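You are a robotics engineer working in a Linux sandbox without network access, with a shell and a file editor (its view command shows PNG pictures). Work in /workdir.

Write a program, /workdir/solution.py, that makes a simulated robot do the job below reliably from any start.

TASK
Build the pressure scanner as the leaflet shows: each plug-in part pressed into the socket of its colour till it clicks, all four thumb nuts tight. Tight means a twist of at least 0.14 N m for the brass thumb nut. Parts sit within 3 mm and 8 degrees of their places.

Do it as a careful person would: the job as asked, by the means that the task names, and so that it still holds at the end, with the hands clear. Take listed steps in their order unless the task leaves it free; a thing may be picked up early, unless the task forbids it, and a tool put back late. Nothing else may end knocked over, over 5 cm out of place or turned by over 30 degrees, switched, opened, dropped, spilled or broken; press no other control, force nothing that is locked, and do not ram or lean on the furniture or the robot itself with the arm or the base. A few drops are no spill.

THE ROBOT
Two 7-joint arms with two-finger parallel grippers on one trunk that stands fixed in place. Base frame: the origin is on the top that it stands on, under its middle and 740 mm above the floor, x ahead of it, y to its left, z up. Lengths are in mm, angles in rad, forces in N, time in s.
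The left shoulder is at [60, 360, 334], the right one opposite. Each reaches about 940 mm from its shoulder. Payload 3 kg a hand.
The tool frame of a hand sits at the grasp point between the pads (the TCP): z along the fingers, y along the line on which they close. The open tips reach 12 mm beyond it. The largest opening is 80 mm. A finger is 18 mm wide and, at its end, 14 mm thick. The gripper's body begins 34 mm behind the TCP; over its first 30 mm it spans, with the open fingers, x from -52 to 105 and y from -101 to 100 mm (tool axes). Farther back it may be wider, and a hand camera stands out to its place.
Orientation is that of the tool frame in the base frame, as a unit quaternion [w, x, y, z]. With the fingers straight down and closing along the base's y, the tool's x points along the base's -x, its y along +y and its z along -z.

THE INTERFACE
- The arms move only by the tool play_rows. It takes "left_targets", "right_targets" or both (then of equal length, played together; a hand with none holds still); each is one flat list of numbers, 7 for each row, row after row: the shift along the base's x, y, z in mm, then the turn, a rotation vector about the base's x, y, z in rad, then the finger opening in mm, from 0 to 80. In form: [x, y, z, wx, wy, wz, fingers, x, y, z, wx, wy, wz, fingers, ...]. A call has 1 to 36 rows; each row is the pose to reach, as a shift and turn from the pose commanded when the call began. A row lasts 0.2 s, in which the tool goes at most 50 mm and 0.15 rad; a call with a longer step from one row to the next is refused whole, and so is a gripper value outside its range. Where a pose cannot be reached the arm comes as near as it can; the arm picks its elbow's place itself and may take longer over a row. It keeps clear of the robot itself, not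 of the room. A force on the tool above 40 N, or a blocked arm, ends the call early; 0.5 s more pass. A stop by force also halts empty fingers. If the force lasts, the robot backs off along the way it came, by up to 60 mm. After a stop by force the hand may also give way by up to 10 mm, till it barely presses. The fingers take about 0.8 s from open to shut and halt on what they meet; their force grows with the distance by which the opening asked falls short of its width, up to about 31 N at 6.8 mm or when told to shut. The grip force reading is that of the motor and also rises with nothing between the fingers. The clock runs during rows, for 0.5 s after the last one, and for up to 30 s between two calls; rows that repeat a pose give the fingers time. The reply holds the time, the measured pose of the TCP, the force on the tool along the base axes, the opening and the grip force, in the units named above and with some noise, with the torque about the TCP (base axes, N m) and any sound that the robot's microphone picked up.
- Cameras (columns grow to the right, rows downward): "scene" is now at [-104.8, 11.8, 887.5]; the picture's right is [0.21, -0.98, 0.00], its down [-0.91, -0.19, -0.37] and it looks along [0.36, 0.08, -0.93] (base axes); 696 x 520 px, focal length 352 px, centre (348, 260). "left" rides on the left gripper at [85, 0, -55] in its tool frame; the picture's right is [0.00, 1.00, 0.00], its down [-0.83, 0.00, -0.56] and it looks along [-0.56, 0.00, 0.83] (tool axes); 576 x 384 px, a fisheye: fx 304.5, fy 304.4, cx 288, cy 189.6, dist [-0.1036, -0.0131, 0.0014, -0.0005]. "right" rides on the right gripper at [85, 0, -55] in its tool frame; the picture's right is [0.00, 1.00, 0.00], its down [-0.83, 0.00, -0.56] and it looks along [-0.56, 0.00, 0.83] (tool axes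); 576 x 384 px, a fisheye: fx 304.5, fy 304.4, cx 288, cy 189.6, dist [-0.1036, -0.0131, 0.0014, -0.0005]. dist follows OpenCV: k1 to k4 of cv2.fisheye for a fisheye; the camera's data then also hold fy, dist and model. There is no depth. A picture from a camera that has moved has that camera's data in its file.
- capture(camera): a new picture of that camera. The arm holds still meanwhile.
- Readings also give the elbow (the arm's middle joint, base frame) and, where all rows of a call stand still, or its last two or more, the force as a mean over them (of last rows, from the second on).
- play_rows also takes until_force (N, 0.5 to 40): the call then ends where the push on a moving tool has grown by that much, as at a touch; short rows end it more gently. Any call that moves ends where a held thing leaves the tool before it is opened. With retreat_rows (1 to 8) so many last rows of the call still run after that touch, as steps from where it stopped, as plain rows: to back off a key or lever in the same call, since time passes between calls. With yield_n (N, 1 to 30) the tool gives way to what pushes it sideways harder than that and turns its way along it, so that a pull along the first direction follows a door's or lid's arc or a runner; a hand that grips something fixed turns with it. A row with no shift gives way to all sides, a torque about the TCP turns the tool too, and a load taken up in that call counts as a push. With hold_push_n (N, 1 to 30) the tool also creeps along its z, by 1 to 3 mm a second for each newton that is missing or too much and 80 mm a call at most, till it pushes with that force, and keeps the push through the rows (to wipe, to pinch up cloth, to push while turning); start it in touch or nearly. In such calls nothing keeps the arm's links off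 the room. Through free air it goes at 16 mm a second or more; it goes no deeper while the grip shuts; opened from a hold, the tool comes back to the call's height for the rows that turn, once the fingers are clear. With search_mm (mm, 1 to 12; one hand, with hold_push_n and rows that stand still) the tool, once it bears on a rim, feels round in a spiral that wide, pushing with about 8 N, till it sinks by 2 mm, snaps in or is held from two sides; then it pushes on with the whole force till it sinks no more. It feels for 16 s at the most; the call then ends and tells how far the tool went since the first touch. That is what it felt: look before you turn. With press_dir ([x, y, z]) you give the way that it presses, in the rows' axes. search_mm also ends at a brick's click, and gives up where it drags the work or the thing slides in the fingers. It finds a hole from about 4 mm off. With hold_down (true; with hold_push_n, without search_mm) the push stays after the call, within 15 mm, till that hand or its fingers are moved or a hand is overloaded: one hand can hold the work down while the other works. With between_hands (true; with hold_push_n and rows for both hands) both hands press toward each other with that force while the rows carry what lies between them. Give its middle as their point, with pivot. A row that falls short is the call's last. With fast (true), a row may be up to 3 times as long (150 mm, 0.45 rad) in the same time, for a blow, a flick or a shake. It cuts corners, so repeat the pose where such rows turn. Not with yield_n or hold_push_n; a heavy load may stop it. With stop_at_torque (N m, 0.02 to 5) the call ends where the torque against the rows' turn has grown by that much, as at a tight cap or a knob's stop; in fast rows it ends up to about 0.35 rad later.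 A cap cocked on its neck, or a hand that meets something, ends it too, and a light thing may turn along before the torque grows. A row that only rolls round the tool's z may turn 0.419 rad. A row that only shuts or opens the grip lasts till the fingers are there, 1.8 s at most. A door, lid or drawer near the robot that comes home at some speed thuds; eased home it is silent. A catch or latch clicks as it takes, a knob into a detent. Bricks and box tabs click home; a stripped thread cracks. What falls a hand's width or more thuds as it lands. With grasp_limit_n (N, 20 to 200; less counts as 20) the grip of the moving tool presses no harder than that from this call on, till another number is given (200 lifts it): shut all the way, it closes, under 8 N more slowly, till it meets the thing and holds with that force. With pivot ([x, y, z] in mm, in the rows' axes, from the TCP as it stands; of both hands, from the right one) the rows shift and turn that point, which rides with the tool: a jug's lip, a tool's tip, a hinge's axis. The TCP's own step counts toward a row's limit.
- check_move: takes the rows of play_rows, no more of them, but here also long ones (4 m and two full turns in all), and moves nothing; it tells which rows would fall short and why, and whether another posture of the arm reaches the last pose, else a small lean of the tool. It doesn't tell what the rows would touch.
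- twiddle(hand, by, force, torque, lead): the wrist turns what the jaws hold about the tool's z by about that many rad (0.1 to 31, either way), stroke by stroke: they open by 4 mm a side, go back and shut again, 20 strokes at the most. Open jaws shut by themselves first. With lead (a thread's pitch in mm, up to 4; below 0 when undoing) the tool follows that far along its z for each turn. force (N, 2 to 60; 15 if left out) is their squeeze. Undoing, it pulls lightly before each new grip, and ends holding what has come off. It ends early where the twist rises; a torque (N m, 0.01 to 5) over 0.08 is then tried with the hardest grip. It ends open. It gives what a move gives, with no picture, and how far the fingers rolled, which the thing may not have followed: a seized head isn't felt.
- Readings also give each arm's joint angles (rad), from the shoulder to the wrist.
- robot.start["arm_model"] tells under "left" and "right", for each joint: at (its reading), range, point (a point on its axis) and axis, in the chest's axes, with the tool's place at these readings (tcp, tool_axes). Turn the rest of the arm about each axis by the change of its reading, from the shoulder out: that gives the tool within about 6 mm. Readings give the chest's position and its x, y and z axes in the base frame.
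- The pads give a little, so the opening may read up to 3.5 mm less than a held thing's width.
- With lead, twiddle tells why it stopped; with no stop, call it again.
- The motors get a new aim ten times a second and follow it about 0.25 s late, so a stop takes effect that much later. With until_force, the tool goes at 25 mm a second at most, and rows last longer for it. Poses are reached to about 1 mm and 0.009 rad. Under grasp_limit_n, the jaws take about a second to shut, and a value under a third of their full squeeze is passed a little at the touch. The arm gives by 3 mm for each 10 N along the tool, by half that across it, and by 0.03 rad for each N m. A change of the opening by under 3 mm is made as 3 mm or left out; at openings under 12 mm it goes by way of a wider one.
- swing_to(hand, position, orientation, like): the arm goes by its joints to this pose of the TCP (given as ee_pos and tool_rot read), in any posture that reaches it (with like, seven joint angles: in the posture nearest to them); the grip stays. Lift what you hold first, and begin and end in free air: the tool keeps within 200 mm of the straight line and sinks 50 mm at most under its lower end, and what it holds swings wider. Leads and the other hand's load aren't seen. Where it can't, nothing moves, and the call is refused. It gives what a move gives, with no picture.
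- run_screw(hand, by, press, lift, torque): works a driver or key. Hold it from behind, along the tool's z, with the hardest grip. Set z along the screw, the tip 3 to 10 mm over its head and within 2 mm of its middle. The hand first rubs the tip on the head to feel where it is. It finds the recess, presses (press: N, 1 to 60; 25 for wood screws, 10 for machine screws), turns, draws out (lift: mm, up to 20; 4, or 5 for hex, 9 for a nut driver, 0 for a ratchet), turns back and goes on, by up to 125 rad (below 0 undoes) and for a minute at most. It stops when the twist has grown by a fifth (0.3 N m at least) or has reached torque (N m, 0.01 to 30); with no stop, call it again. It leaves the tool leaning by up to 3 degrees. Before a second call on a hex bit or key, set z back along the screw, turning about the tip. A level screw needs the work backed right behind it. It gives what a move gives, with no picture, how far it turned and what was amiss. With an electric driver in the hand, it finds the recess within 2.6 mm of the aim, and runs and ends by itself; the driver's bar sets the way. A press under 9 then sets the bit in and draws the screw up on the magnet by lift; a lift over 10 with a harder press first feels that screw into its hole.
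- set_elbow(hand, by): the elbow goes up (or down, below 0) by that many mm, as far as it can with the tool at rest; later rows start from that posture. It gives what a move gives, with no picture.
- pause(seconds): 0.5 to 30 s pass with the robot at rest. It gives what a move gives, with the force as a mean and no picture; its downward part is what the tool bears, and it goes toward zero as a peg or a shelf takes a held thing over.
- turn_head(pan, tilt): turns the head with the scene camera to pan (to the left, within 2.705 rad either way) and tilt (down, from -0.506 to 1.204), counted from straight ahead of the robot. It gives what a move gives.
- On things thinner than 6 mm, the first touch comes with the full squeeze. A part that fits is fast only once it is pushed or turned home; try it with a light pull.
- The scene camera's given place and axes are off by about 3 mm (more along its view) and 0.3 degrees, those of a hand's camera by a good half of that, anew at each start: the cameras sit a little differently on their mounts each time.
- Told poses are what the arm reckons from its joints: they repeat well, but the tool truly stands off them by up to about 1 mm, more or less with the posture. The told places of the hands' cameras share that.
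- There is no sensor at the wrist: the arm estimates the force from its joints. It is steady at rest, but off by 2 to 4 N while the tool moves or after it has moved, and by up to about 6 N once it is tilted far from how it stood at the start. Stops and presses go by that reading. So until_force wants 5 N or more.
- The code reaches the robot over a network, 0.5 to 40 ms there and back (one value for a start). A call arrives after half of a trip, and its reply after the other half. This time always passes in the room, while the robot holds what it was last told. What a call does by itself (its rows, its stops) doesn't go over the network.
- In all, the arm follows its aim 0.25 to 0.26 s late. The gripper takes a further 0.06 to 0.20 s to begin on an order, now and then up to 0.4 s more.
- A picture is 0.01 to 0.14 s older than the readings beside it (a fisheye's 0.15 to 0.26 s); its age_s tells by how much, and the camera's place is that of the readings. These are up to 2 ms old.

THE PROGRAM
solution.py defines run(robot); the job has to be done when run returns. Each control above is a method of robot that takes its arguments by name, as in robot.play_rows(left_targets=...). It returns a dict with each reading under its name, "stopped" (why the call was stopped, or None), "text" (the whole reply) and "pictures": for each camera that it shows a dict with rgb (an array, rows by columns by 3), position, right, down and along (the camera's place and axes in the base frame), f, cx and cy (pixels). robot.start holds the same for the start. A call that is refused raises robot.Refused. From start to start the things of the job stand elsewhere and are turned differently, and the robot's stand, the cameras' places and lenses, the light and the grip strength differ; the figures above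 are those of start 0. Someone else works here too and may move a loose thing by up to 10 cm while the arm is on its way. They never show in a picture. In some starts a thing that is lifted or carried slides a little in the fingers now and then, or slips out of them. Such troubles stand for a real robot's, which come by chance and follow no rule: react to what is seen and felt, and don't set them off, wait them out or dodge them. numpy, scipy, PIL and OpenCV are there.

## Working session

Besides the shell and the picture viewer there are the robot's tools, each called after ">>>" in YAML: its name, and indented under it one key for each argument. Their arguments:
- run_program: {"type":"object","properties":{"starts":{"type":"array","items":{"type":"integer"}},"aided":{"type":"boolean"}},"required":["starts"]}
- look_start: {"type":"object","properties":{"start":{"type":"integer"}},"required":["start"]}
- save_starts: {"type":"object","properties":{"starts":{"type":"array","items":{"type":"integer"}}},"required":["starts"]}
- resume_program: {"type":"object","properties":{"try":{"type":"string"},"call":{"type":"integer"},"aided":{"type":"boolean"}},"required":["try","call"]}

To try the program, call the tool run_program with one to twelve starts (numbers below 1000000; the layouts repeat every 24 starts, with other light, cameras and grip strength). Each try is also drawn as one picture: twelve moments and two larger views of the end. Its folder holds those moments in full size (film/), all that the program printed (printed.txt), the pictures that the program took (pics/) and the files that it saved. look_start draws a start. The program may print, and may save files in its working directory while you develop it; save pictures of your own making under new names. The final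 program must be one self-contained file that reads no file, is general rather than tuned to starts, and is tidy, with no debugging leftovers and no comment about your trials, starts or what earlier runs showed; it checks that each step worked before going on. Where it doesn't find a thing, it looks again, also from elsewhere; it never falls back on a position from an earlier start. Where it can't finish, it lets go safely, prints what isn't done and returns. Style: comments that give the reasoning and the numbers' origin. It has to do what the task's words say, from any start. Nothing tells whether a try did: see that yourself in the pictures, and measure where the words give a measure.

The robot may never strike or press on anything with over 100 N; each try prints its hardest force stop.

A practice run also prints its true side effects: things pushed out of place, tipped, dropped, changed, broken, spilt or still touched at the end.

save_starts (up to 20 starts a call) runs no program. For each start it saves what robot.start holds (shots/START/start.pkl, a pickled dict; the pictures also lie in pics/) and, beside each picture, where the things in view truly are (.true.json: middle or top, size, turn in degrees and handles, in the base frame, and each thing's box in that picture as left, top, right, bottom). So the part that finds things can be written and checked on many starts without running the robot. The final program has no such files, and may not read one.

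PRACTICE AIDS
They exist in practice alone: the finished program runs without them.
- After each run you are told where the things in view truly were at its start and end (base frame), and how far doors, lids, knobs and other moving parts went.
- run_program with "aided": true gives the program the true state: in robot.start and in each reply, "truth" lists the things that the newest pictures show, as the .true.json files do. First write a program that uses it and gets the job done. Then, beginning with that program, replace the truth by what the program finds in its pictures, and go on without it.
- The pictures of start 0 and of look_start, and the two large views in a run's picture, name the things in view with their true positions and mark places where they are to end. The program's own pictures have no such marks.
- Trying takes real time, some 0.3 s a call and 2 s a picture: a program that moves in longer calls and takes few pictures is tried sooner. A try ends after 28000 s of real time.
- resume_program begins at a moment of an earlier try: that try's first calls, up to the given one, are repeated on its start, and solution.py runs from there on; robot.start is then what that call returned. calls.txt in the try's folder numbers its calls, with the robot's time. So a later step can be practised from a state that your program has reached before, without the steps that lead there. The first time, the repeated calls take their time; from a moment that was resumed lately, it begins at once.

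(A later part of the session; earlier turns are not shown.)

```bash
cd /workdir && cat src/50_arm.py src/60_motion.py
```

```text
# ----------------------------------------------------------------------------------- kinematics

# Link lengths as they follow from robot.start["arm_model"]: upper arm, offset of the elbow,
# forearm, offset of the wrist, and wrist to TCP.
UPPER_ARM, ELBOW_OFFSET, FOREARM, WRIST_OFFSET, HAND_LENGTH = 316, 82.5, 384, 88, 207
RELAXED = np.array([0, -0.2, 0, 2.2, 0, 1.1, -0.785])  # elbow up, tool down, last joint centred


def bead_row(link, start, end, radius, count):
    return [[link, *point, radius] for point in np.linspace(start, end, count)]


# The arm as balls (link, x, y, z, radius), measured in pictures of it. The links are
# 0 shoulder, 1 upper arm, 2 and 3 the two sides of the elbow, 4 forearm, 5 wrist, 6 hand.
BALLS = np.array(
    bead_row(0, (0, -75, 0), (0, -25, -120), 55, 3)
    + bead_row(1, (0, 75, 0), (0, 0, 150), 55, 4)
    + bead_row(2, (-82, 0, -100), (0, 56, 0), 55, 4)
    + bead_row(3, (0, -56, 0), (-82, 0, 110), 55, 4)
    + bead_row(4, (0, 0, -235), (0, 20, -195), 55, 2)
    + bead_row(4, (0, 65, -140), (0, 90, -60), 36, 3)
    + bead_row(4, (0, 78, 0), (0, 78, 0), 52, 1)
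    + bead_row(5, (0, 0, 0), (-50, 0, 0), 50, 2)
    + bead_row(5, (-88, 0, -40), (-88, 0, 70), 46, 4))


def hand_points(gap):
    """Points all over the hand's surface in the tool frame, closest together on the fingers."""
    body = grid([-19, 0, 19], spread(-101, 101, 12), [-35, -55, -78, -100])
    small_box = grid([-52, -40, -28], [-16, 0, 16], [-44, -62, -79])
    lens = [[x, y, z] for x, z in ((76, -62), (87, -54), (98, -47), (110, -66), (90, -81), (55, -78))
            for y in (-13, 0, 13)]
    handle = grid([-20, 20], [-100, -70, 70, 92], [-125, -145])
    tips = grid(spread(-9, 9, 3), gap / 2 + spread(0, 14, 3.5), [TIP, 4, -2, -8])
    roots = np.vstack([grid([-10, 0, 10], gap / 2 + np.array([out - 10, out]), [z])
                       for out, z in ((19, -15), (24, -22), (26, -30))])
    fingers = np.vstack([tips, roots])
    return np.vstack([fingers, fingers * [1, -1, 1], body, small_box, lens, handle])


TIP = 12  # the fingertips reach this far beyond the TCP


def body_distance(points, foot_scale=1.0):
    """Distance from the parts of the robot that never move: the mast and the arms' feet."""
    radial = np.hypot(points[..., 0], points[..., 1])
    drum = box_distance(np.stack([radial, points[..., 2]], -1), (-50, -50), (50, 80))
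    plate = box_distance(points, (-110, -29, 80), (64, 29, 102))
    upright = points + np.multiply.outer(0.13 * np.maximum(points[..., 2] - 100, 0), X)  # it leans back
    nearest = np.minimum(np.minimum(drum, plate), box_distance(upright, (-45, -18, 0), (10, 18, 1000)))
    aside = np.abs(points[..., 1]) - 360
    column = np.stack([np.hypot(points[..., 0] - 60, aside), points[..., 2]], -1)
    foot = np.stack([points[..., 0] - 60, aside, points[..., 2]], -1)
    for part in (box_distance(column, (-58, -50), (58, 260)),
                 box_distance(foot, (-105, -35, -50), (25, 35, 100)) - 40,
                 box_distance(foot, (-125, -62, -50), (42, 62, -12)) - 30):
        nearest = np.minimum(nearest, part * foot_scale)
    return nearest


class Chain:
    """Kinematics of one arm. Joint angles are as the robot reads them."""

    def __init__(self, model, chest):
        self.shoulder = np.add(model["point"][0], chest)
        self.low, self.high = np.array(model["range"]).T
        sense = np.sign(model["axis"][0][2])  # one arm counts its rolling joints the other way
        self.sense = np.array([sense, 1, sense, 1, sense, 1, sense])

    def links(self, joints):
        """Poses of the seven links, the last being the tool; for one posture or a stack."""
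        angles = np.moveaxis(joints * self.sense, -1, 0)
        steps = (self.shoulder, 0 * X, UPPER_ARM * Z, 0 * X, FOREARM * Z - ELBOW_OFFSET * X, 0 * X,
                 HAND_LENGTH * Z - WRIST_OFFSET * X)
        pose, poses = np.eye(4), []
        for index, (step, angle) in enumerate(zip(steps, angles)):
            pose = pose @ pose_of(step, rotation(np.multiply.outer(angle, Y if index % 2 else Z)))
            if index == 2:
                pose = pose @ pose_of(ELBOW_OFFSET * X)
            poses.append(pose)
        return np.stack(poses, -3)

    def postures(self, tools, rolls):
        """Inverse kinematics in closed form, for each tool pose and each angle of the last joint.

        Gives two postures (wrist bent either way) for each angle, NaN where there is none.
        """
        def dot(a, b):
            return (a * b).sum(-1, keepdims=True)

        tool_x, tool_y, tool_z, tcp = (tools[:, None, :3, k] for k in range(4))
        q7 = np.tile(rolls * self.sense[6], 2)[..., None]
        bend = np.repeat([1, -1], np.shape(rolls)[-1])[:, None]
        x6, y6 = np.sin(q7) * tool_y - np.cos(q7) * tool_x, np.sin(q7) * tool_x + np.cos(q7) * tool_y
        reach = tcp - HAND_LENGTH * tool_z - WRIST_OFFSET * x6 - self.shoulder
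        with np.errstate(invalid="ignore"):
            # The distance from shoulder to wrist fixes the elbow's angle.
            a = 2 * (FOREARM * UPPER_ARM - ELBOW_OFFSET ** 2)
            b = 2 * ELBOW_OFFSET * (FOREARM + UPPER_ARM)
            rest = dot(reach, reach) - UPPER_ARM ** 2 - FOREARM ** 2 - 2 * ELBOW_OFFSET ** 2
            q4 = math.atan2(b, a) + np.arccos(rest / math.hypot(a, b))
            # That fixes the forearm's angle to this line, and it is square to joint 6.
            along = UPPER_ARM * np.cos(q4) + ELBOW_OFFSET * np.sin(q4) + FOREARM
            across = ELBOW_OFFSET * (np.cos(q4) - 1) - UPPER_ARM * np.sin(q4)
            u, v = dot(reach, x6), dot(reach, tool_z)
            q6 = np.arctan2(u, v) - bend * np.arccos(along / np.hypot(u, v))
        fore = np.sin(q6) * x6 + np.cos(q6) * tool_z
        x4 = (reach - along * fore) / across
        y4 = np.cross(fore, x4)
        upper = np.cos(q4) * fore - np.sin(q4) * x4
        # Of the shoulder's two ways to point the upper arm, take the one that twists it less.
        y2 = unit(np.cross(Z, upper))
        y2 = y2 * np.where(dot(y2, y4) < 0, -1, 1)
        q1 = np.arctan2(-y2[..., :1], y2[..., 1:2])
        q2 = np.arctan2(dot(np.cross(Z, upper), y2), upper[..., 2:])
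        q3 = np.arctan2(dot(np.cross(y2, y4), upper), dot(y2, y4))
        q5 = np.arctan2(dot(np.cross(y4, y6), fore), dot(y4, y6))
        return np.concatenate(np.broadcast_arrays(q1, q2, q3, q4, q5, q6, q7), -1) * self.sense

    def balls(self, joints):
        """Middles of the arm's BALLS, for one posture or a stack."""
        links = self.links(joints)[..., BALLS[:, 0].astype(int), :, :]
        middles = BALLS[:, None, 1:4] * [1, self.sense[0], 1]  # the arms are mirror images
        return placed(links, middles)[..., 0, :]

    def strain(self, joints):
        """How awkward postures are: infinite near a joint's limit."""
        margin = np.minimum(joints - self.low, self.high - joints)
        strain = np.square(joints - RELAXED) @ [0.1, 0.1, 0.6, 0, 0.5, 0, 0.02]
        # The elbow is all but straight at 0.5 rad, long before its limit.
        margin[..., 3] = np.minimum(margin[..., 3], joints[..., 3] - 0.55)
        strain = strain + 60 * np.square(np.maximum(0.35 - margin, 0)).sum(-1)
        return np.where(margin.min(-1) > 0.15, strain, np.inf)

    def solve(self, tools, near=None):
        """The best posture for each tool pose, and its strain; with near, close to that posture."""
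        rolls = spread(self.low[6], self.high[6], 0.05)
        for _ in range(2):  # twice, as an upright upper arm twists a lot for a little roll
            options = self.postures(tools, rolls)
            strains = self.strain(options)
            ranks = strains + (0 if near is None else 3 * np.square(options - near[..., None, :]).sum(-1))
            best = np.arange(len(tools)), np.where(np.isnan(ranks), np.inf, ranks).argmin(1)
            rolls = options[best][:, 6:] + spread(-0.05, 0.05, 0.002)
        return np.nan_to_num(options[best]), strains[best]

# --------------------------------------------------------------------------------------- motion

OPEN = 80
TOUCH = 6  # just above the 2 to 4 N by which a moving arm misjudges its force
GIVE = (0.15, 0.15, 0.3)  # mm for each newton, with the fingers pointing down
DOWN = np.diag([-1.0, 1.0, -1.0])


class Setback(Exception):
    """A step did not work out; the caller looks again and retries."""


class Cramped(Setback):
    """An arm has no room to go where it was wanted, and has stayed where it was."""


class Impasse(Exception):
    """The job cannot be finished."""


def hand_axes(yaw, pitch=0.0):
    """Fingers down, turned by yaw, then pitched about their closing line (camera going up)."""
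    return rotation(np.multiply.outer(yaw, Z)) @ DOWN @ rotation(np.multiply.outer(pitch, Y))


class Link:
    """The calls to the robot, with its newest readings and the sounds heard so far."""

    def __init__(self, robot):
        self.robot, self.readings, self.sounds = robot, robot.start, []

    def call(self, control, **arguments):
        self.readings = getattr(self.robot, control)(**arguments)
        if self.readings.get("heard"):
            self.sounds.append(str(self.readings["heard"]))
        return self.readings["stopped"]


class Arm:
    """One arm with its hand and camera. Its moves return why they were stopped, or None."""

    def __init__(self, link, side):
        self.link, self.side = link, side
        self.chain = Chain(link.readings["arm_model"][side], link.readings["chest position"])
        self.aim = self.tool  # the commanded pose, from which rows count
        self.opening = OPEN
        self.mount, self.table = np.eye(4), None  # what the first survey tells of its camera
        self.held = None  # the Grasp in which it holds a part
        self.trail = []  # the postures it has swung from

    def reading(self, name):
        return np.array(self.link.readings[f"{self.side}_{name}"], float)

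    @property
    def tool(self):
        axes = Rotation.from_quat(np.roll(self.reading("tool_rot"), -1)).as_matrix()
        return pose_of(self.reading("ee_pos"), axes)

    @property
    def joints(self):
        return self.reading("joint angles")

    @property
    def gap(self):
        return float(self.reading("finger_gap"))

    @property
    def lost_load(self):
        return bool(self.held) and self.gap < 3

    @property
    def load(self):
        """Points of the held part in the tool frame."""
        return placed(self.held.hold, self.held.kind.shape.points[::9]) if self.held else np.zeros((0, 3))

    def _play(self, shift, turn, count, **options):
        rows = np.linspace(0, 1, count + 1)[1:, None] * np.concatenate([shift, turn])
        targets = np.column_stack([rows, np.full(count, self.opening)]).ravel().tolist()
        stopped = self.link.call("play_rows", **{f"{self.side}_targets": targets}, **options)
        self.aim = nudged(self.aim, rows[-1])
        if stopped or distance(self.aim, self.tool) > 2:  # twice what the arm may miss a pose by
            self.aim = self.tool
        return stopped

    def move(self, goal, step=30, **options):
        """Goes straight to the pose, step mm a row."""
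        shift, turn = goal[:3, 3] - self.aim[:3, 3], turn_between(self.aim, goal)
        count = math.ceil(max(np.linalg.norm(shift) / step, np.linalg.norm(turn) / 0.12, 1))
        return self._play(shift, turn, min(count, 36), **options)

    def feel(self, goal, step=1.5, force=TOUCH):
        """Goes slowly toward the pose till it touches something; returns by how much it is short."""
        way = unit(goal[:3, 3] - self.aim[:3, 3])
        self.move(goal, step, until_force=force)
        return float((goal[:3, 3] - self.tool[:3, 3]) @ way)

    def search(self, force):
        """Feels round for a hole while pressing down, then takes off what is left of the push."""
        self.stay(5, hold_push_n=force, press_dir=[0, 0, -1], search_mm=4)
        if np.linalg.norm(self.reading("force")) > TOUCH:
            self._play(self.reading("force") * GIVE, np.zeros(3), 3)
            self.aim = self.tool

    def stay(self, rows=1, **options):
        return self._play(np.zeros(3), np.zeros(3), rows, **options)

    def roll(self, angle, step=0.4, **options):
        """Turns about the fingers' direction, clockwise as seen from the wrist."""
        return self._play(np.zeros(3), angle * self.aim[:3, 2], max(math.ceil(abs(angle) / step), 1), **options)

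    def grip(self, opening, **options):
        self.opening = opening
        return self.stay(**options)

    def swing(self, joints):
        """Goes straight in the joints; in halves or by rows where the robot refuses the whole."""
        goal = self.chain.links(joints)[-1]
        orientation = np.roll(Rotation.from_matrix(goal[:3, :3]).as_quat(), 1)
        try:
            stopped = self.link.call("swing_to", hand=self.side, position=goal[:3, 3].tolist(),
                                     orientation=orientation.tolist(), like=joints.tolist())
        except self.link.robot.Refused:
            if distance(goal, self.aim) > 80 or np.linalg.norm(turn_between(goal, self.aim)) > 1:
                return self.swing((self.joints + joints) / 2) or self.swing(joints)
            return self.move(goal, step=15) or (distance(goal, self.tool) > 5 and "it fell short") or None
        self.aim = self.tool if stopped else goal
        return stopped

    def look(self):
        time.sleep(0.5)  # the arm settles, and a fisheye's picture is up to 0.26 s old
        picture = self.link.robot.capture(camera=self.side)["pictures"][self.side]
        return View(picture, self.gap, self.mount, self.table)
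```

```bash
cd /workdir && cat src/70_space.py
```

```text
# ---------------------------------------------------------------------------------------- space

CLUTTER = 28  # no small part, rail or holder on the table is taller
CARRY = 110  # a load passes just over the work: should it slip from higher up, it bounces far
# The robot keeps this far from its arms, and 18 to 34 mm from their feet, so that room round the
# feet counts for less.
BERTH, FOOT_SCALE = 15, 0.3
PARKED = np.array([-0.8, -0.6, 0, 2.3, 0, 1.44, -0.4])  # high up and turned outward


def ball_distance(points, middles, radii):
    squares = np.square(points).sum(-1)[..., None] + np.square(middles).sum(-1)[..., None, :]
    squares -= 2 * points @ np.swapaxes(middles, -1, -2)
    return (np.sqrt(np.abs(squares)) - radii).min(-1)


def thing_distance(points, shape, pose):
    local = (points - pose[:3, 3]) @ pose[:3, :3]
    room = box_distance(local, *shape.bounds)
    close = room < 90  # farther off, the bounds tell enough
    room[close] = np.min([box_distance(local[close], *box) for box in shape.solids], 0)
    return room


def tightness(room, least, ample):
    """A cost for having only so much room: nothing when ample, 4 at the least, infinite below."""
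    return np.where(room < least, np.inf, 4 * np.square(np.maximum(ample - room, 0) / (ample - least)))


class Space:
    """Knows what stands in the way, and takes the arms around it while the other one is parked."""

    def __init__(self, arms):
        self.arms = arms
        self.things = {}  # name: (shape, pose) of the large things
        self.floor = CLUTTER  # travelling hands stay above this
        self.mishaps = []  # (arm, tool pose) that were tried in vain
        self.dead_ends = 0  # how many searches for a way have failed in a row

    def other(self, arm):
        return self.arms[arm is self.arms[0]]

    def things_but(self, name):
        return [thing for key, thing in self.things.items() if key != name]

    def distance(self, points, but=None):
        """How far points are from the large things."""
        nearest = np.full(points.shape[:-1], np.inf)
        for thing in self.things_but(but):
            nearest = np.minimum(nearest, thing_distance(points, *thing))
        return nearest

    def arm_clearance(self, arm, joints, others=PARKED):
        """For each posture, the least room round the arm's links and between hand and robot."""
        balls, radii, inner_links = arm.chain.balls(joints), BALLS[:, 4], BALLS[:, 0] < 2
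        hand = placed(arm.chain.links(joints)[:, -1], hand_points(OPEN / 2)[::-3])
        chain = self.other(arm).chain
        # A ball of 125 mm, 70 mm behind the TCP, holds the other hand with its camera.
        other = np.vstack([chain.balls(others), placed(chain.links(others)[-1], -70 * Z[None])]), np.append(radii, 125)
        outer = balls[:, ~inner_links]
        rooms = [np.minimum(self.distance(outer), outer[..., 2] - CLUTTER) - radii[~inner_links],
                 body_distance(outer, 0.85) - radii[~inner_links],
                 body_distance(hand, FOOT_SCALE),
                 ball_distance(balls, *other) - radii - BERTH,
                 ball_distance(hand, *other) - BERTH,
                 ball_distance(hand, balls[:, inner_links], radii[inner_links]) - BERTH]
        return np.hstack(rooms).min(1)

    def clearance(self, arm, joints, others=PARKED):
        """For each posture in free air, the least room round arm, hand and load."""
        hand = placed(arm.chain.links(joints)[:, -1], np.vstack([hand_points(arm.gap), arm.load]))
        room = np.minimum(self.distance(hand), hand[..., 2] - self.floor).min(1)
        return np.minimum(room, self.arm_clearance(arm, joints, others))

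    def reach(self, arm, tools):
        """A posture for each tool pose, and a cost for how awkward it is to get there."""
        joints, strain = arm.chain.solve(tools)
        cost = strain + tightness(self.arm_clearance(arm, joints), 4, 30)
        # Where the easiest posture is cramped, the elbow may swing aside.
        cramped = np.flatnonzero(cost > strain + 0.5)
        others = arm.chain.postures(tools[cramped], joints[cramped, 6:] + [-0.8, -0.5, -0.25, 0.25, 0.5, 0.8])
        costs = arm.chain.strain(others)
        usable = costs < cost[cramped, None]
        costs[usable] += tightness(self.arm_clearance(arm, others[usable]), 4, 30)
        for index, postures, options in zip(cramped, others, costs):
            if options.min() < cost[index]:
                joints[index], cost[index] = postures[options.argmin()], options.min()
        # Round the mast there are pockets, from which the straight way home is barred at once.
        usable = np.isfinite(cost)
        cost[usable] += 6 * (self.arm_clearance(arm, 0.9 * joints[usable] + 0.1 * PARKED) < 0)
        return joints, cost + 0.2 * np.abs(joints - arm.joints).max(1) + self.misgiving(arm, tools)

    def descent(self, arm, high, low):
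        """Like reach for the high tool poses, but the hand also has to go straight down to the low ones."""
        joints, cost = self.reach(arm, high)
        usable = np.isfinite(cost)
        high, low, lower = high[usable], low[usable], joints[usable]
        for share in (0.5, 1):
            lower, strain = arm.chain.solve(high + share * (low - high), lower)
            strain[np.abs(lower - joints[usable]).max(1) > 0.9] = np.inf  # the arm would have to flip over
            cost[usable] = np.maximum(cost[usable], strain + tightness(self.arm_clearance(arm, lower), 4, 30))
        cost[usable] += self.misgiving(arm, low)
        return joints, cost

    def misgiving(self, arm, tools):
        """A high cost for tool poses like one that has failed, a low one for any other at that place."""
        cost = 0
        for tried in (tool for who, tool in self.mishaps if who is arm):
            unlike = np.square((tools - tried)[:, :3] / [0.4, 0.4, 0.4, 40]).sum(1)
            cost += 5 * np.exp(-unlike.sum(1)) + 1.5 * np.exp(-unlike[:, 3])
        return cost

    def route(self, arm, goal):
        """Postures to swing through, by some plain stops up in the air or, failing that, by chance ones."""
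        ends = [arm.joints, goal]
        stops = [[heading, -0.1, 0, 2, 0, 1.24, goal[6]] for heading in (0, 0.8)]  # drawn in, and high up
        stops += arm.trail[-6:]  # the way in is also a way out
        for end in ends:
            tools = shifted(arm.chain.links(end)[-1], grid([0, 120, -100], [0], [45, 170]))
            eased = end + 0.35 * np.vstack([np.eye(7)[:3], -np.eye(7)[:4]])  # one large joint moved
            stops += [*arm.chain.solve(tools, end)[0], *eased, [end[0] + end[2], -0.1, 0, 2, 0, 1.24, end[6]]]
        for between in np.linspace(*ends, 5)[1:-1] if arm.held else []:
            tool = arm.chain.links(between)[-1]
            stops += list(arm.chain.solve(shifted(tool, grid([0, -90], [0], [CARRY - tool[2, 3]])), between)[0])
        way = self.shortest_way(arm, ends, np.array(stops))
        if way is None:
            stops += arm.trail[-24:-6]
            for end, scatter in zip(ends * 2, (0.2, 0.2, 0.35, 0.35)):
                chance = RANDOM.normal(end, scatter, (200, 7))
                room = self.clearance(arm, chance, self.other(arm).joints) - arm.chain.strain(chance)
                stops += list(chance[np.argsort(-room)[:30:3]])
            way = self.shortest_way(arm, ends, np.array(stops))
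        self.dead_ends = 0 if way is not None else self.dead_ends + 1
        if way is None:
            raise (Cramped if self.dead_ends < 10 else Impasse)("there is no free way for the arm")
        return way

    def shortest_way(self, arm, ends, stops):
        """The shortest roomy way from one posture to another by any of the stops, or None."""
        stops, others = np.vstack([ends, stops[np.isfinite(arm.chain.strain(stops))]]), self.other(arm).joints
        rooms = self.clearance(arm, stops, others)
        stops = stops[(rooms > 8) | (np.arange(len(stops)) < 2)]

        def hazard(a, b):
            leg = np.linspace(stops[a], stops[b], math.ceil(np.abs(stops[b] - stops[a]).max() / 0.04) + 2)
            # Where a leg starts or ends in a narrow place, it only must not get narrower.
            ample = min([25] + [rooms[end] for end in (a, b) if end < 2])
            cost = float(tightness(self.clearance(arm, leg, others).min(), min(8, ample - 3), ample))
            if arm.held:
                cost += np.maximum(arm.chain.links(leg)[:, -1, 2, 3] - CARRY, 0).sum() / 1000
            return cost

        # A* search, which judges a leg's hazard only when its turn comes.
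        queue, reached = [(0, 0, True, [0])], set()
        while queue:
            outlook, cost, judged, way = heapq.heappop(queue)
            if way[-1] in reached or cost == np.inf:
                continue
            if not judged:
                extra = hazard(*way[-2:])
                heapq.heappush(queue, (outlook + extra, cost + extra, True, way))
            elif way[-1] == 1:
                return stops[way[1:]]
            else:
                reached.add(way[-1])
                for index, stop in enumerate(stops):
                    onward = cost + np.abs(stop - stops[way[-1]]).max() + 0.3 * (index != 1)
                    heapq.heappush(queue, (onward + np.abs(stop - stops[1]).max(), onward, False, [*way, index]))
        return None

    def travel(self, arm, goal):
        if goal is not PARKED:
            self.park(self.other(arm))
        try:
            for joints in self.route(arm, goal):
                arm.trail += [arm.joints]
                if arm.swing(joints):
                    raise Setback("the load fell on the way" if arm.lost_load else "the arm was stopped on its way")
        except Setback:
            if not arm.lost_load:
                self.mishaps.append((arm, arm.chain.links(goal)[-1]))
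            raise

    def is_parked(self, arm):
        return np.abs(arm.joints - PARKED).max() < 0.3

    def park(self, arm):
        if not self.is_parked(arm):
            self.travel(arm, PARKED)

    def go_to_best(self, arms, tools, costs=0.0):
        """Takes one of the arms to the best of the tool poses in free air; returns which to which."""
        for _ in range(3):  # a pose to which there is no way counts as a mishap, so the next is another
            options = []
            for arm in arms:
                joints, effort = self.reach(arm, tools)
                total = costs + effort + self.is_parked(arm) + tightness(self.clearance(arm, joints), 6, 25)
                options.append((total.min(), arm, total.argmin(), joints[total.argmin()]))
            cost, arm, index, joints = min(options, key=lambda option: option[0])
            if not np.isfinite(cost):
                break
            with contextlib.suppress(Cramped):
                self.travel(arm, joints)
                return arm, index
        raise Cramped("there is no room for the hand")
```

```bash
cd /workdir && cat src/75_lookout.py src/80_grasp.py
```

```text
# ------------------------------------------------------------------------------- looking around

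# From 410 mm up, above the leaflet, these views overlap on all of the table that the arms reach.
SURVEY = {"right": [(170, -520), (430, -420), (430, -120), (170, -170)],
          "left": [(400, 400), (430, 130), (170, 170)]}
PLUMB = 0.6  # the hand's pitch at which its camera looks straight down
STRAY = 130  # a part may have been moved by 10 cm, or have tumbled about as far


class Lookout:
    """Finds things with the hand cameras."""

    def __init__(self, space):
        self.space = space
        self.overview = []  # the views of the last survey
        self.work = BASE  # the base with all that is built on it
        self.loose_boards = [SENSOR_BOARD, LOGGER_BOARD]
        self.hint = None  # where the wanted part was last seen or let go
        self.emptied = []  # where parts were taken from since the survey
        self.duds = []  # (name, place) where such a part was sought in vain

    def look_at(self, target, reach, pitches, arms=None, yaws=circle(16), away_from=None):
        """A view of the target from that far off, best with the first of the hand's pitches."""
        yaw, pitch, stretch = grid(yaws, pitches, [1, 1.4]).T
        axes = hand_axes(yaw, pitch)
        eyes = target - reach * stretch[:, None] * (axes @ CAMERA[:3, 2])
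        costs = 2 * np.abs(pitch - pitches[0]) + 6 * (stretch - 1)
        if away_from is not None:
            costs += 30 * np.maximum(unit(eyes - target) @ unit(away_from - target) - 0.83, 0)
        sight = np.linspace(target, eyes, 12)[4:]
        costs[np.minimum(self.space.distance(sight), body_distance(sight)).min(0) < 10] = np.inf
        tools = pose_of(eyes - axes @ CAMERA[:3, 3], axes)
        return self.space.go_to_best(arms or self.space.arms, tools, costs)[0].look()

    def first_survey(self):
        """The same as survey, while the leaflet's place and the cameras' quirks are unknown."""
        self.space.floor = 275  # the leaflet is 265 high
        for arm in self.space.arms:
            arm.move(shifted(arm.aim, max(340 - arm.aim[2, 3], 0) * Z))
            arm.move(shifted(arm.aim, min(540 - arm.aim[0, 3], 0) * X))  # away from the wall
        self.survey(np.zeros(3), [-0.3, 0, 0.3])
        self.space.floor = CLUTTER

    def survey(self, offset, yaws):
        """Looks over the whole table and places the large things."""
        overview = []
        for arm in self.space.arms:
            views = [self.look_at([x, y, 0] + offset, 410, [PLUMB], [arm], yaws) for x, y in SURVEY[arm.side]]
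            if arm.table is None:
                arm.mount, arm.table = find_mount(views), table_tone(views)
                for view in views:
                    view.pose, view.table = view.told @ arm.mount, arm.table
            overview += views
        self.overview, self.emptied = overview, []
        self.space.things["leaflet"] = LEAFLET, find_leaflet(overview)
        self.space.things["room"] = ROOM, pose_of(find_corner(overview))
        for kind in [self.work, *self.loose_boards]:
            self.place_large(kind, overview, (0, -500), (650, 500))
        if BASE.name not in self.space.things:
            raise Setback("the base is not to be seen")

    @property
    def base_pose(self):
        return self.space.things[BASE.name][1]

    @property
    def table_corners(self):
        """The near right and far left corners of where a part can lie within reach."""
        far, right = self.space.things["room"][1][:2, 3]
        return (far - TABLE_DEPTH, right + 2), (far - 4, 1000)

    def track(self, shape, view):
        """Notes the base's pose if the view shows this shape of it about where it was; tells if so."""
        match = found_again(shape, self.base_pose, view, LEVEL)
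        if match.edges < 0.3 or match.fit < 0.18:  # chance gives a quarter of the edges at most
            return False
        self.space.things[BASE.name] = self.work.shape, level_pose(match.pose[:3, 3] * [1, 1, 0], yaw_of(match.pose))
        return True

    def place_large(self, kind, views, low, high):
        """Seeks the base or a board between two corners and notes its pose; tells if it did."""
        places, clearness = spots(kind, views, self.space.things_but(kind.name), low, high, [12, 40])
        for place in places[np.argsort(-clearness)[:3]]:
            match = locate(kind, sorted(views, key=lambda view: np.linalg.norm(view.eye - place))[:3], place)
            if match.quality > kind.least:
                self.space.things[kind.name] = kind.shape, match.pose
                return True
        return False

    def candidates(self, kind, views, low, high, heights, near=None):
        """Spots of the kind, the likeliest first."""
        places, clearness = spots(kind, views, self.space.things_but(kind.name), low, high, heights)
        ours = np.all([thing_distance(places, *self.space.things[name]) > 0 for name in ("leaflet", "room")], 0)
        ours &= box_distance(places[:, :2], *self.table_corners) <= 0
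        places, clearness = places[ours], clearness[ours]
        for name, dud in self.duds:
            clearness -= 0.25 * (name == kind.name) * (np.linalg.norm((places - dud)[:, :2], axis=1) < 12)
        if near is not None:
            clearness -= np.minimum(np.linalg.norm((places - near)[:, :2], axis=1) / 100, 0.3)
        return list(places[np.argsort(-clearness)])

    def inspect(self, kind, spot, hinted):
        """Looks closely, from two sides, for a part at or near a spot; returns its Match or None."""
        reach = 230 if kind.large else 185
        # A part on the work does not stand out against its like there, so it is sought right at the spot.
        on_work = [spot] * bool(hinted and self.space.distance(spot[None], kind.name)[0] < 15)
        for _ in range(2):
            aim, above = spot, self.look_at(spot, reach, [PLUMB, 0.3, 0.9, 0])
            around = on_work + self.candidates(kind, [above], spot - STRAY, spot + STRAY, [spot[2]], spot)
            if not around:
                self.duds.append((kind.name, aim))
                return None
            spot = around[0]
            if np.linalg.norm(spot - aim) < 40:
                break
            self.duds.append((kind.name, aim))
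        views = [above, self.look_at(spot, reach - 20, [0, 0.3, PLUMB, 0.9], away_from=above.eye)]
        span = 4 * kind.patch
        for place in on_work + self.candidates(kind, views, spot - span, spot + span, spread(6, 72, 6), spot)[:2]:
            match = locate(kind, views, place)
            core = placed(match.pose, np.add([kind.pinch], (4.5, 0, -3)))  # inside it, clear of any bore
            if match.quality > kind.least and self.space.distance(core, kind.name)[0] > 0.5:
                return match
        self.duds.append((kind.name, spot))
        return None

    def leads(self, kind, hint):
        """Where to look for a part: where it was last, then where one survey after another shows its like."""
        if hint is not None:
            yield from (hint, hint)  # it may be moved even while it is looked at
        for effort in range(hint is not None, 4):
            if effort:
                self.survey(40 * rotation(2.1 * effort * Z)[1], circle(16))
            places = self.candidates(kind, self.overview, *self.table_corners, [12, 20, 45][:2 + effort % 2])
            yield from [place for place in places
                        if all(np.linalg.norm((place - gone)[:2]) > 12 for gone in self.emptied)][:3 + 2 * effort]

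    def find(self, kind):
        """The Match of a loose part of this kind."""
        hint, self.hint = self.hint, None
        for place in self.leads(kind, hint):
            try:
                match = self.inspect(kind, place, place is hint)
            except Cramped:
                self.duds.append((kind.name, place))
                continue
            if match:
                self.hint = centre_of(kind, match.pose)
                return match
        raise Impasse(f"no {kind.name} is to be found")


# ------------------------------------------------------------------------------------- grasping

PINCH = 6  # the pads bear best this far beyond the TCP
RISE = 50  # the hand hovers this far above a grasp, which lifts a part over the CLUTTER
# Near the table the hand pitches only so far, before its camera or its other side touches.
LOWEST_PITCH, HIGHEST_PITCH = -0.56, 0.86
PITCHES = (0, 0.22, -0.22, 0.45, -0.4, 0.65, LOWEST_PITCH, HIGHEST_PITCH)
ROCKING = 0.2  # a part let go this far from upright rocks onto its foot; it topples from 0.38 on
RELEASE = 13  # the fingers open by this much to let a part settle on the table
DETOUR = 6  # the cost of having to lay a part down and grip it again


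class Grasp(typing.NamedTuple):
    kind: Kind
    hold: np.ndarray  # the part's pose in the tool frame
    width: float
    opening: float
    pitch: float  # the hand's pitch for laying the part down, as nearly upright as may be
    square: bool  # whether the part can be fitted as it is held
    cost: float


def grasps(kind, pose):
    """The ways to grip a part at this pose, the plainest first, without regard to what is near."""
    upright = pose[2, 2] > 0.9
    headings = circle(kind.turns if kind.round and upright else 4).reshape(2, -1).T.ravel()  # in opposite pairs
    sides = [(hand_axes(heading), kind.widths[int(abs(math.cos(heading)) > 0.5)], kind.pinch) for heading in headings]
    if not upright:  # it may also be taken by its ends, though only to move it
        sides += [(rotation(turn * math.pi / 2 * X), kind.shape.bounds[1, 2], kind.shape.middle) for turn in (-1, 1)]
    spare = 5 if kind.large else 8  # a finger just fits between a board's chip and its sockets
    found = []
    for axes, width, pinch in sides:
        heights = (pose[:3, :3] @ axes)[2]
        if not width or abs(heights[1]) > 0.75:
            continue
        by_ends = abs(axes[2, 1]) > 0.5
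        for lean in PITCHES:
            pitch = lean if upright else math.remainder(lean + math.atan2(-heights[0], -heights[2]), 2 * math.pi)
            # Laid down, it is so many quarter turns from upright; the fewer the better.
            quarters = [round(pitch / (math.pi / 2))]
            if not by_ends:
                quarters += [k for k in (-1, 0, 1)
                             if LOWEST_PITCH - ROCKING < pitch - k * math.pi / 2 < HIGHEST_PITCH + ROCKING]
            left = min(quarters, key=abs)
            laying = np.clip(pitch - left * math.pi / 2, LOWEST_PITCH, HIGHEST_PITCH)
            square = upright and lean == 0
            cost = 2 * abs(lean) + DETOUR * (0 if square else 2.2 if by_ends else 1 + abs(left))
            tool = pose_of(pinch, axes @ rotation(pitch * Y)) @ pose_of(-PINCH * Z)
            if kind.large:
                tool = kept_above(BOARD_THICKNESS, tool, width + spare)
            tool = kept_above(0, pose @ tool, width + spare)
            found.append(Grasp(kind, inverse(tool) @ pose, width, width + spare, laying, square, cost))
    return sorted(found, key=lambda grasp: grasp.cost)


def kept_above(level, tools, opening):
    """Tool poses, raised where need be to keep the whole hand just above a level."""
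    lowest = placed(tools, hand_points(opening))[..., 2:].min(-2)
    return shifted(tools, np.maximum(level + 1.5 - lowest, 0) * Z)


def variants(grasp, pose):
    """A grasp and its kin that may get by what is near: skewed, higher, to one side or less wide open."""
    kind, tool = grasp.kind, pose @ inverse(grasp.hold)
    corners = grid(*min(kind.shape.solids, key=lambda box: box_distance(kind.pinch - 2 * Z, *box)).T)
    tips = placed(tool, grid([-9, 9], [-grasp.width / 2, grasp.width / 2], [TIP]))
    overlap = placed(pose, corners)[:, 2].max() - tips[:, 2].min()
    changes = grid([0], [0], [0, -4, 4], [0])
    if not kind.large:
        skews = [] if kind.round and pose[2, 2] > 0.9 else [-0.5, -0.25, 0.25, 0.5, 0.75]
        changes = np.vstack([grid([0], [0, 3, 6, 10], [0, -4, 4], [0, 3]), grid(skews, [0, 6], [0], [0])])
    for skew, rise, slide, less in changes[overlap - changes[:, 1] >= 4.4]:  # the pads need that much of it
        shift = rise * Z + slide * unit(np.cross(tool[:3, 1], Z))
        hold = inverse(nudged(tool, np.append(shift, skew * Z), PINCH * Z)) @ pose
        cost = grasp.cost + 0.3 * rise + 0.3 * abs(slide) + 0.2 * less
        if skew:
            yield grasp._replace(hold=hold, opening=2 * np.abs(placed(hold, corners)[:, 1]).max() + 8, square=False,
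                                 cost=cost + 2 + 2 * abs(skew) + DETOUR * grasp.square)
        else:
            yield grasp._replace(hold=hold, opening=grasp.opening - less, cost=cost)


class Clutter:
    """Tells from pictures where a hand would meet the small things on the table.

    What is seen against the bare table is free air, and so is what lies above the foam or a rail
    against which it is seen. Things of known shape are left out: they are avoided by that shape.
    """

    UNSEEN = 1e4

    def __init__(self, views, things):
        self.views, self.ceilings = views, []
        for view in views:
            shades = view.shades
            ceiling = np.select([shades["table"] > 0.5, shades["pink"] > 0.3, shades["black"] > 0.1],
                                [0, 12.5, 14.5], CLUTTER).astype(np.float32)
            ceiling = cv2.morphologyEx(ceiling, cv2.MORPH_OPEN, np.ones((3, 3)))  # rims mix two shades
            ceiling = np.dstack([ceiling, cv2.dilate(ceiling, np.ones((7, 7)))])
            for shape, pose in things:
                paint(ceiling, view, pose, shape.solids, (self.UNSEEN, self.UNSEEN))
            ceiling[view.open < 1] = self.UNSEEN
            self.ceilings.append(ceiling)

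    def cost(self, hands):
        """For each set of points: a high cost for those in something, a low one for those close by."""
        low = hands[..., 2] < CLUTTER
        ceiling = np.min([sample(ceiling, view.project(hands[low]).round())
                          for view, ceiling in zip(self.views, self.ceilings)], 0)
        depth = np.zeros(low.shape + (2,))
        depth[low] = np.clip((ceiling - hands[low][:, 2:]) / 4, 0, 1) * (ceiling < self.UNSEEN)
        return np.sqrt(depth.sum(1)) @ [2.5, 0.4]


def hands_at(tools, openings):
    closed, per_mm = hand_points(0), hand_points(1) - hand_points(0)
    return placed(tools, closed + np.multiply.outer(openings, per_mm))


def over_posts(kind, seat):
    """The shift that lifts a part from its seat clear over the posts; a board's end may dip."""
    return (POST_TOP + 14 + 20 * kind.large - seat[2, 3]) * Z


def fittings(space, grasp, seat, arm=None):
    """The tool poses that put a part held like this on its seat, and their costs for hand and arm."""
    tools = seat @ level_pose(0 * Z, circle(grasp.kind.turns)) @ inverse(grasp.hold)
    hands = hands_at(tools, grasp.width + 5)
    costs = tightness(space.distance(hands).min(1), 0, 6) / 2
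    costs += tightness(space.distance(hands, BASE.name).min(1), 3, 25)
    if arm:
        costs += space.descent(arm, shifted(tools, over_posts(grasp.kind, seat)), tools)[1]
    return tools, costs


def quarter_of(grasp):
    return round(yaw_of(grasp.hold) / (math.pi / 2)) % 4


def choose_grasp(space, kind, match, seat):
    """The best Grasp for a part, with the arm for it and that arm's posture above the part."""
    options = [variant for grasp in grasps(kind, match.pose) for variant in variants(grasp, match.pose)]
    options.sort(key=lambda grasp: grasp.cost)
    clutter = Clutter(match.views, [(kind.shape, match.pose), *space.things_but("room")])
    # How hard it is to fit the part, for each arm and each side from which the hand holds it.
    square = {quarter_of(grasp): grasp for grasp in grasps(kind, np.eye(4)) if grasp.square}
    onward = {(arm, quarter): fittings(space, grasp, seat, arm)[1].min()
              for arm in space.arms for quarter, grasp in square.items()}
    if min(onward.values()) == np.inf:
        raise Impasse(f"no hand can get at the place of the {kind.name}")

    best = (np.inf,)
    for start in range(0, len(options), 100):
        batch = options[start:start + 100]
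        if batch[0].cost + 1 > best[0]:
            break
        tools = match.pose @ inverse(np.array([grasp.hold for grasp in batch]))
        hands = hands_at(tools, np.array([grasp.opening for grasp in batch]))
        costs = np.array([grasp.cost for grasp in batch]) + clutter.cost(hands)
        # The fingers may come close to things; the rest of the hand is known less well.
        room = space.distance(hands, kind.name) * np.where(hand_points(0)[:, 2] > -10, 3, 1)
        costs += tightness(room.min(1), 2, 15)
        for arm in space.arms:
            joints, effort = space.descent(arm, above(tools, RISE), tools)
            total = costs + effort + space.is_parked(arm)
            for index in np.flatnonzero(total < best[0]):
                grasp, cost = batch[index], total[index]
                if grasp.square:
                    handicap = onward[arm, quarter_of(grasp)] - min(onward.values())
                    grasp = grasp._replace(square=handicap < 3)
                    cost += handicap if grasp.square else DETOUR
                if cost < best[0]:
                    best = cost, grasp, arm, joints[index]
    if best[0] == np.inf:
        raise Setback(f"no hand can get at the {kind.name}")
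    return best[1:]


def above(tools, height):
    """Tool poses raised as steeply as may be without moving the pads sideways."""
    closing = tools[..., :3, 1]
    return shifted(tools, height * unit(Z - closing[..., 2:] * closing))


def clear_places(lookout, kind, arms):
    """The forty best places on the bare table for the arms to hand a part on, and their costs."""
    space, views = lookout.space, lookout.overview
    xs, ys = np.arange(0, 640, 5), np.arange(-800, 600, 5)
    bare = plan_view(views, [view.shades["table"] for view in views], xs, ys, 5) > 0.6
    room = 5 * cv2.distanceTransform(np.pad(bare, 1).astype(np.uint8), cv2.DIST_L2, 5)[1:-1:6, 1:-1:6].ravel()
    places = grid(xs[::6], ys[::6], [0])
    room = np.minimum(room, space.distance(places)) - np.abs(kind.shape.bounds[:, :2]).max()
    headroom = np.minimum(body_distance(places), space.distance(places + 90 * Z))
    # A little chance keeps the same poor place from being chosen over and over.
    costs = tightness(room, 10, 70) + tightness(headroom, 30, 130) + 2 * RANDOM.random(len(places))
    costs += np.linalg.norm(places - lookout.base_pose[:3, 3], axis=1) / 300
    for arm in arms:  # an arm is at its handiest some 450 mm from its shoulder
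        costs += np.square((np.linalg.norm((places - arm.chain.shoulder)[:, :2], axis=1) - 450) / 180)
    best = np.argsort(costs)[:40]
    return places[best], costs[best]


def layings(lookout, arm, taker):
    """Tool poses that lay the held part where the taker can grip it better, and their costs."""
    grasp, kind, space = arm.held, arm.held.kind, lookout.space
    clutter = Clutter(lookout.overview, [])

    def effort(user, tools, opening):
        hands = hands_at(tools, opening)
        narrow = clutter.cost(hands) + tightness(space.distance(hands).min(1), 8, 30)
        return narrow + space.descent(user, shifted(tools, RISE * Z), tools)[1]

    places, costs = clear_places(lookout, kind, (arm, taker))
    turned_round = on_table(kind, pose_of(axes=hand_axes(circle(12), grasp.pitch) @ grasp.hold[:3, :3]))
    laid = shifted(turned_round, places[:, None]).reshape(-1, 4, 4)
    tools = kept_above(0, laid @ inverse(grasp.hold), arm.gap + RELEASE)
    costs = np.repeat(costs, 12) + effort(arm, tools, arm.gap + RELEASE)
    best = np.argsort(costs)[:120]
    resting = laid[best] @ inverse(laid[0]) @ on_table(kind, levelled(kind, laid[0]))
    onward = [later.cost + effort(user, resting @ inverse(later.hold), later.opening) + DETOUR * (user is not taker)
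              for later in grasps(kind, resting[0])[:2] for user in space.arms]
    return tools[best], costs[best] + np.minimum(np.min(onward, 0), 5 * DETOUR)  # a poor place beats none
```

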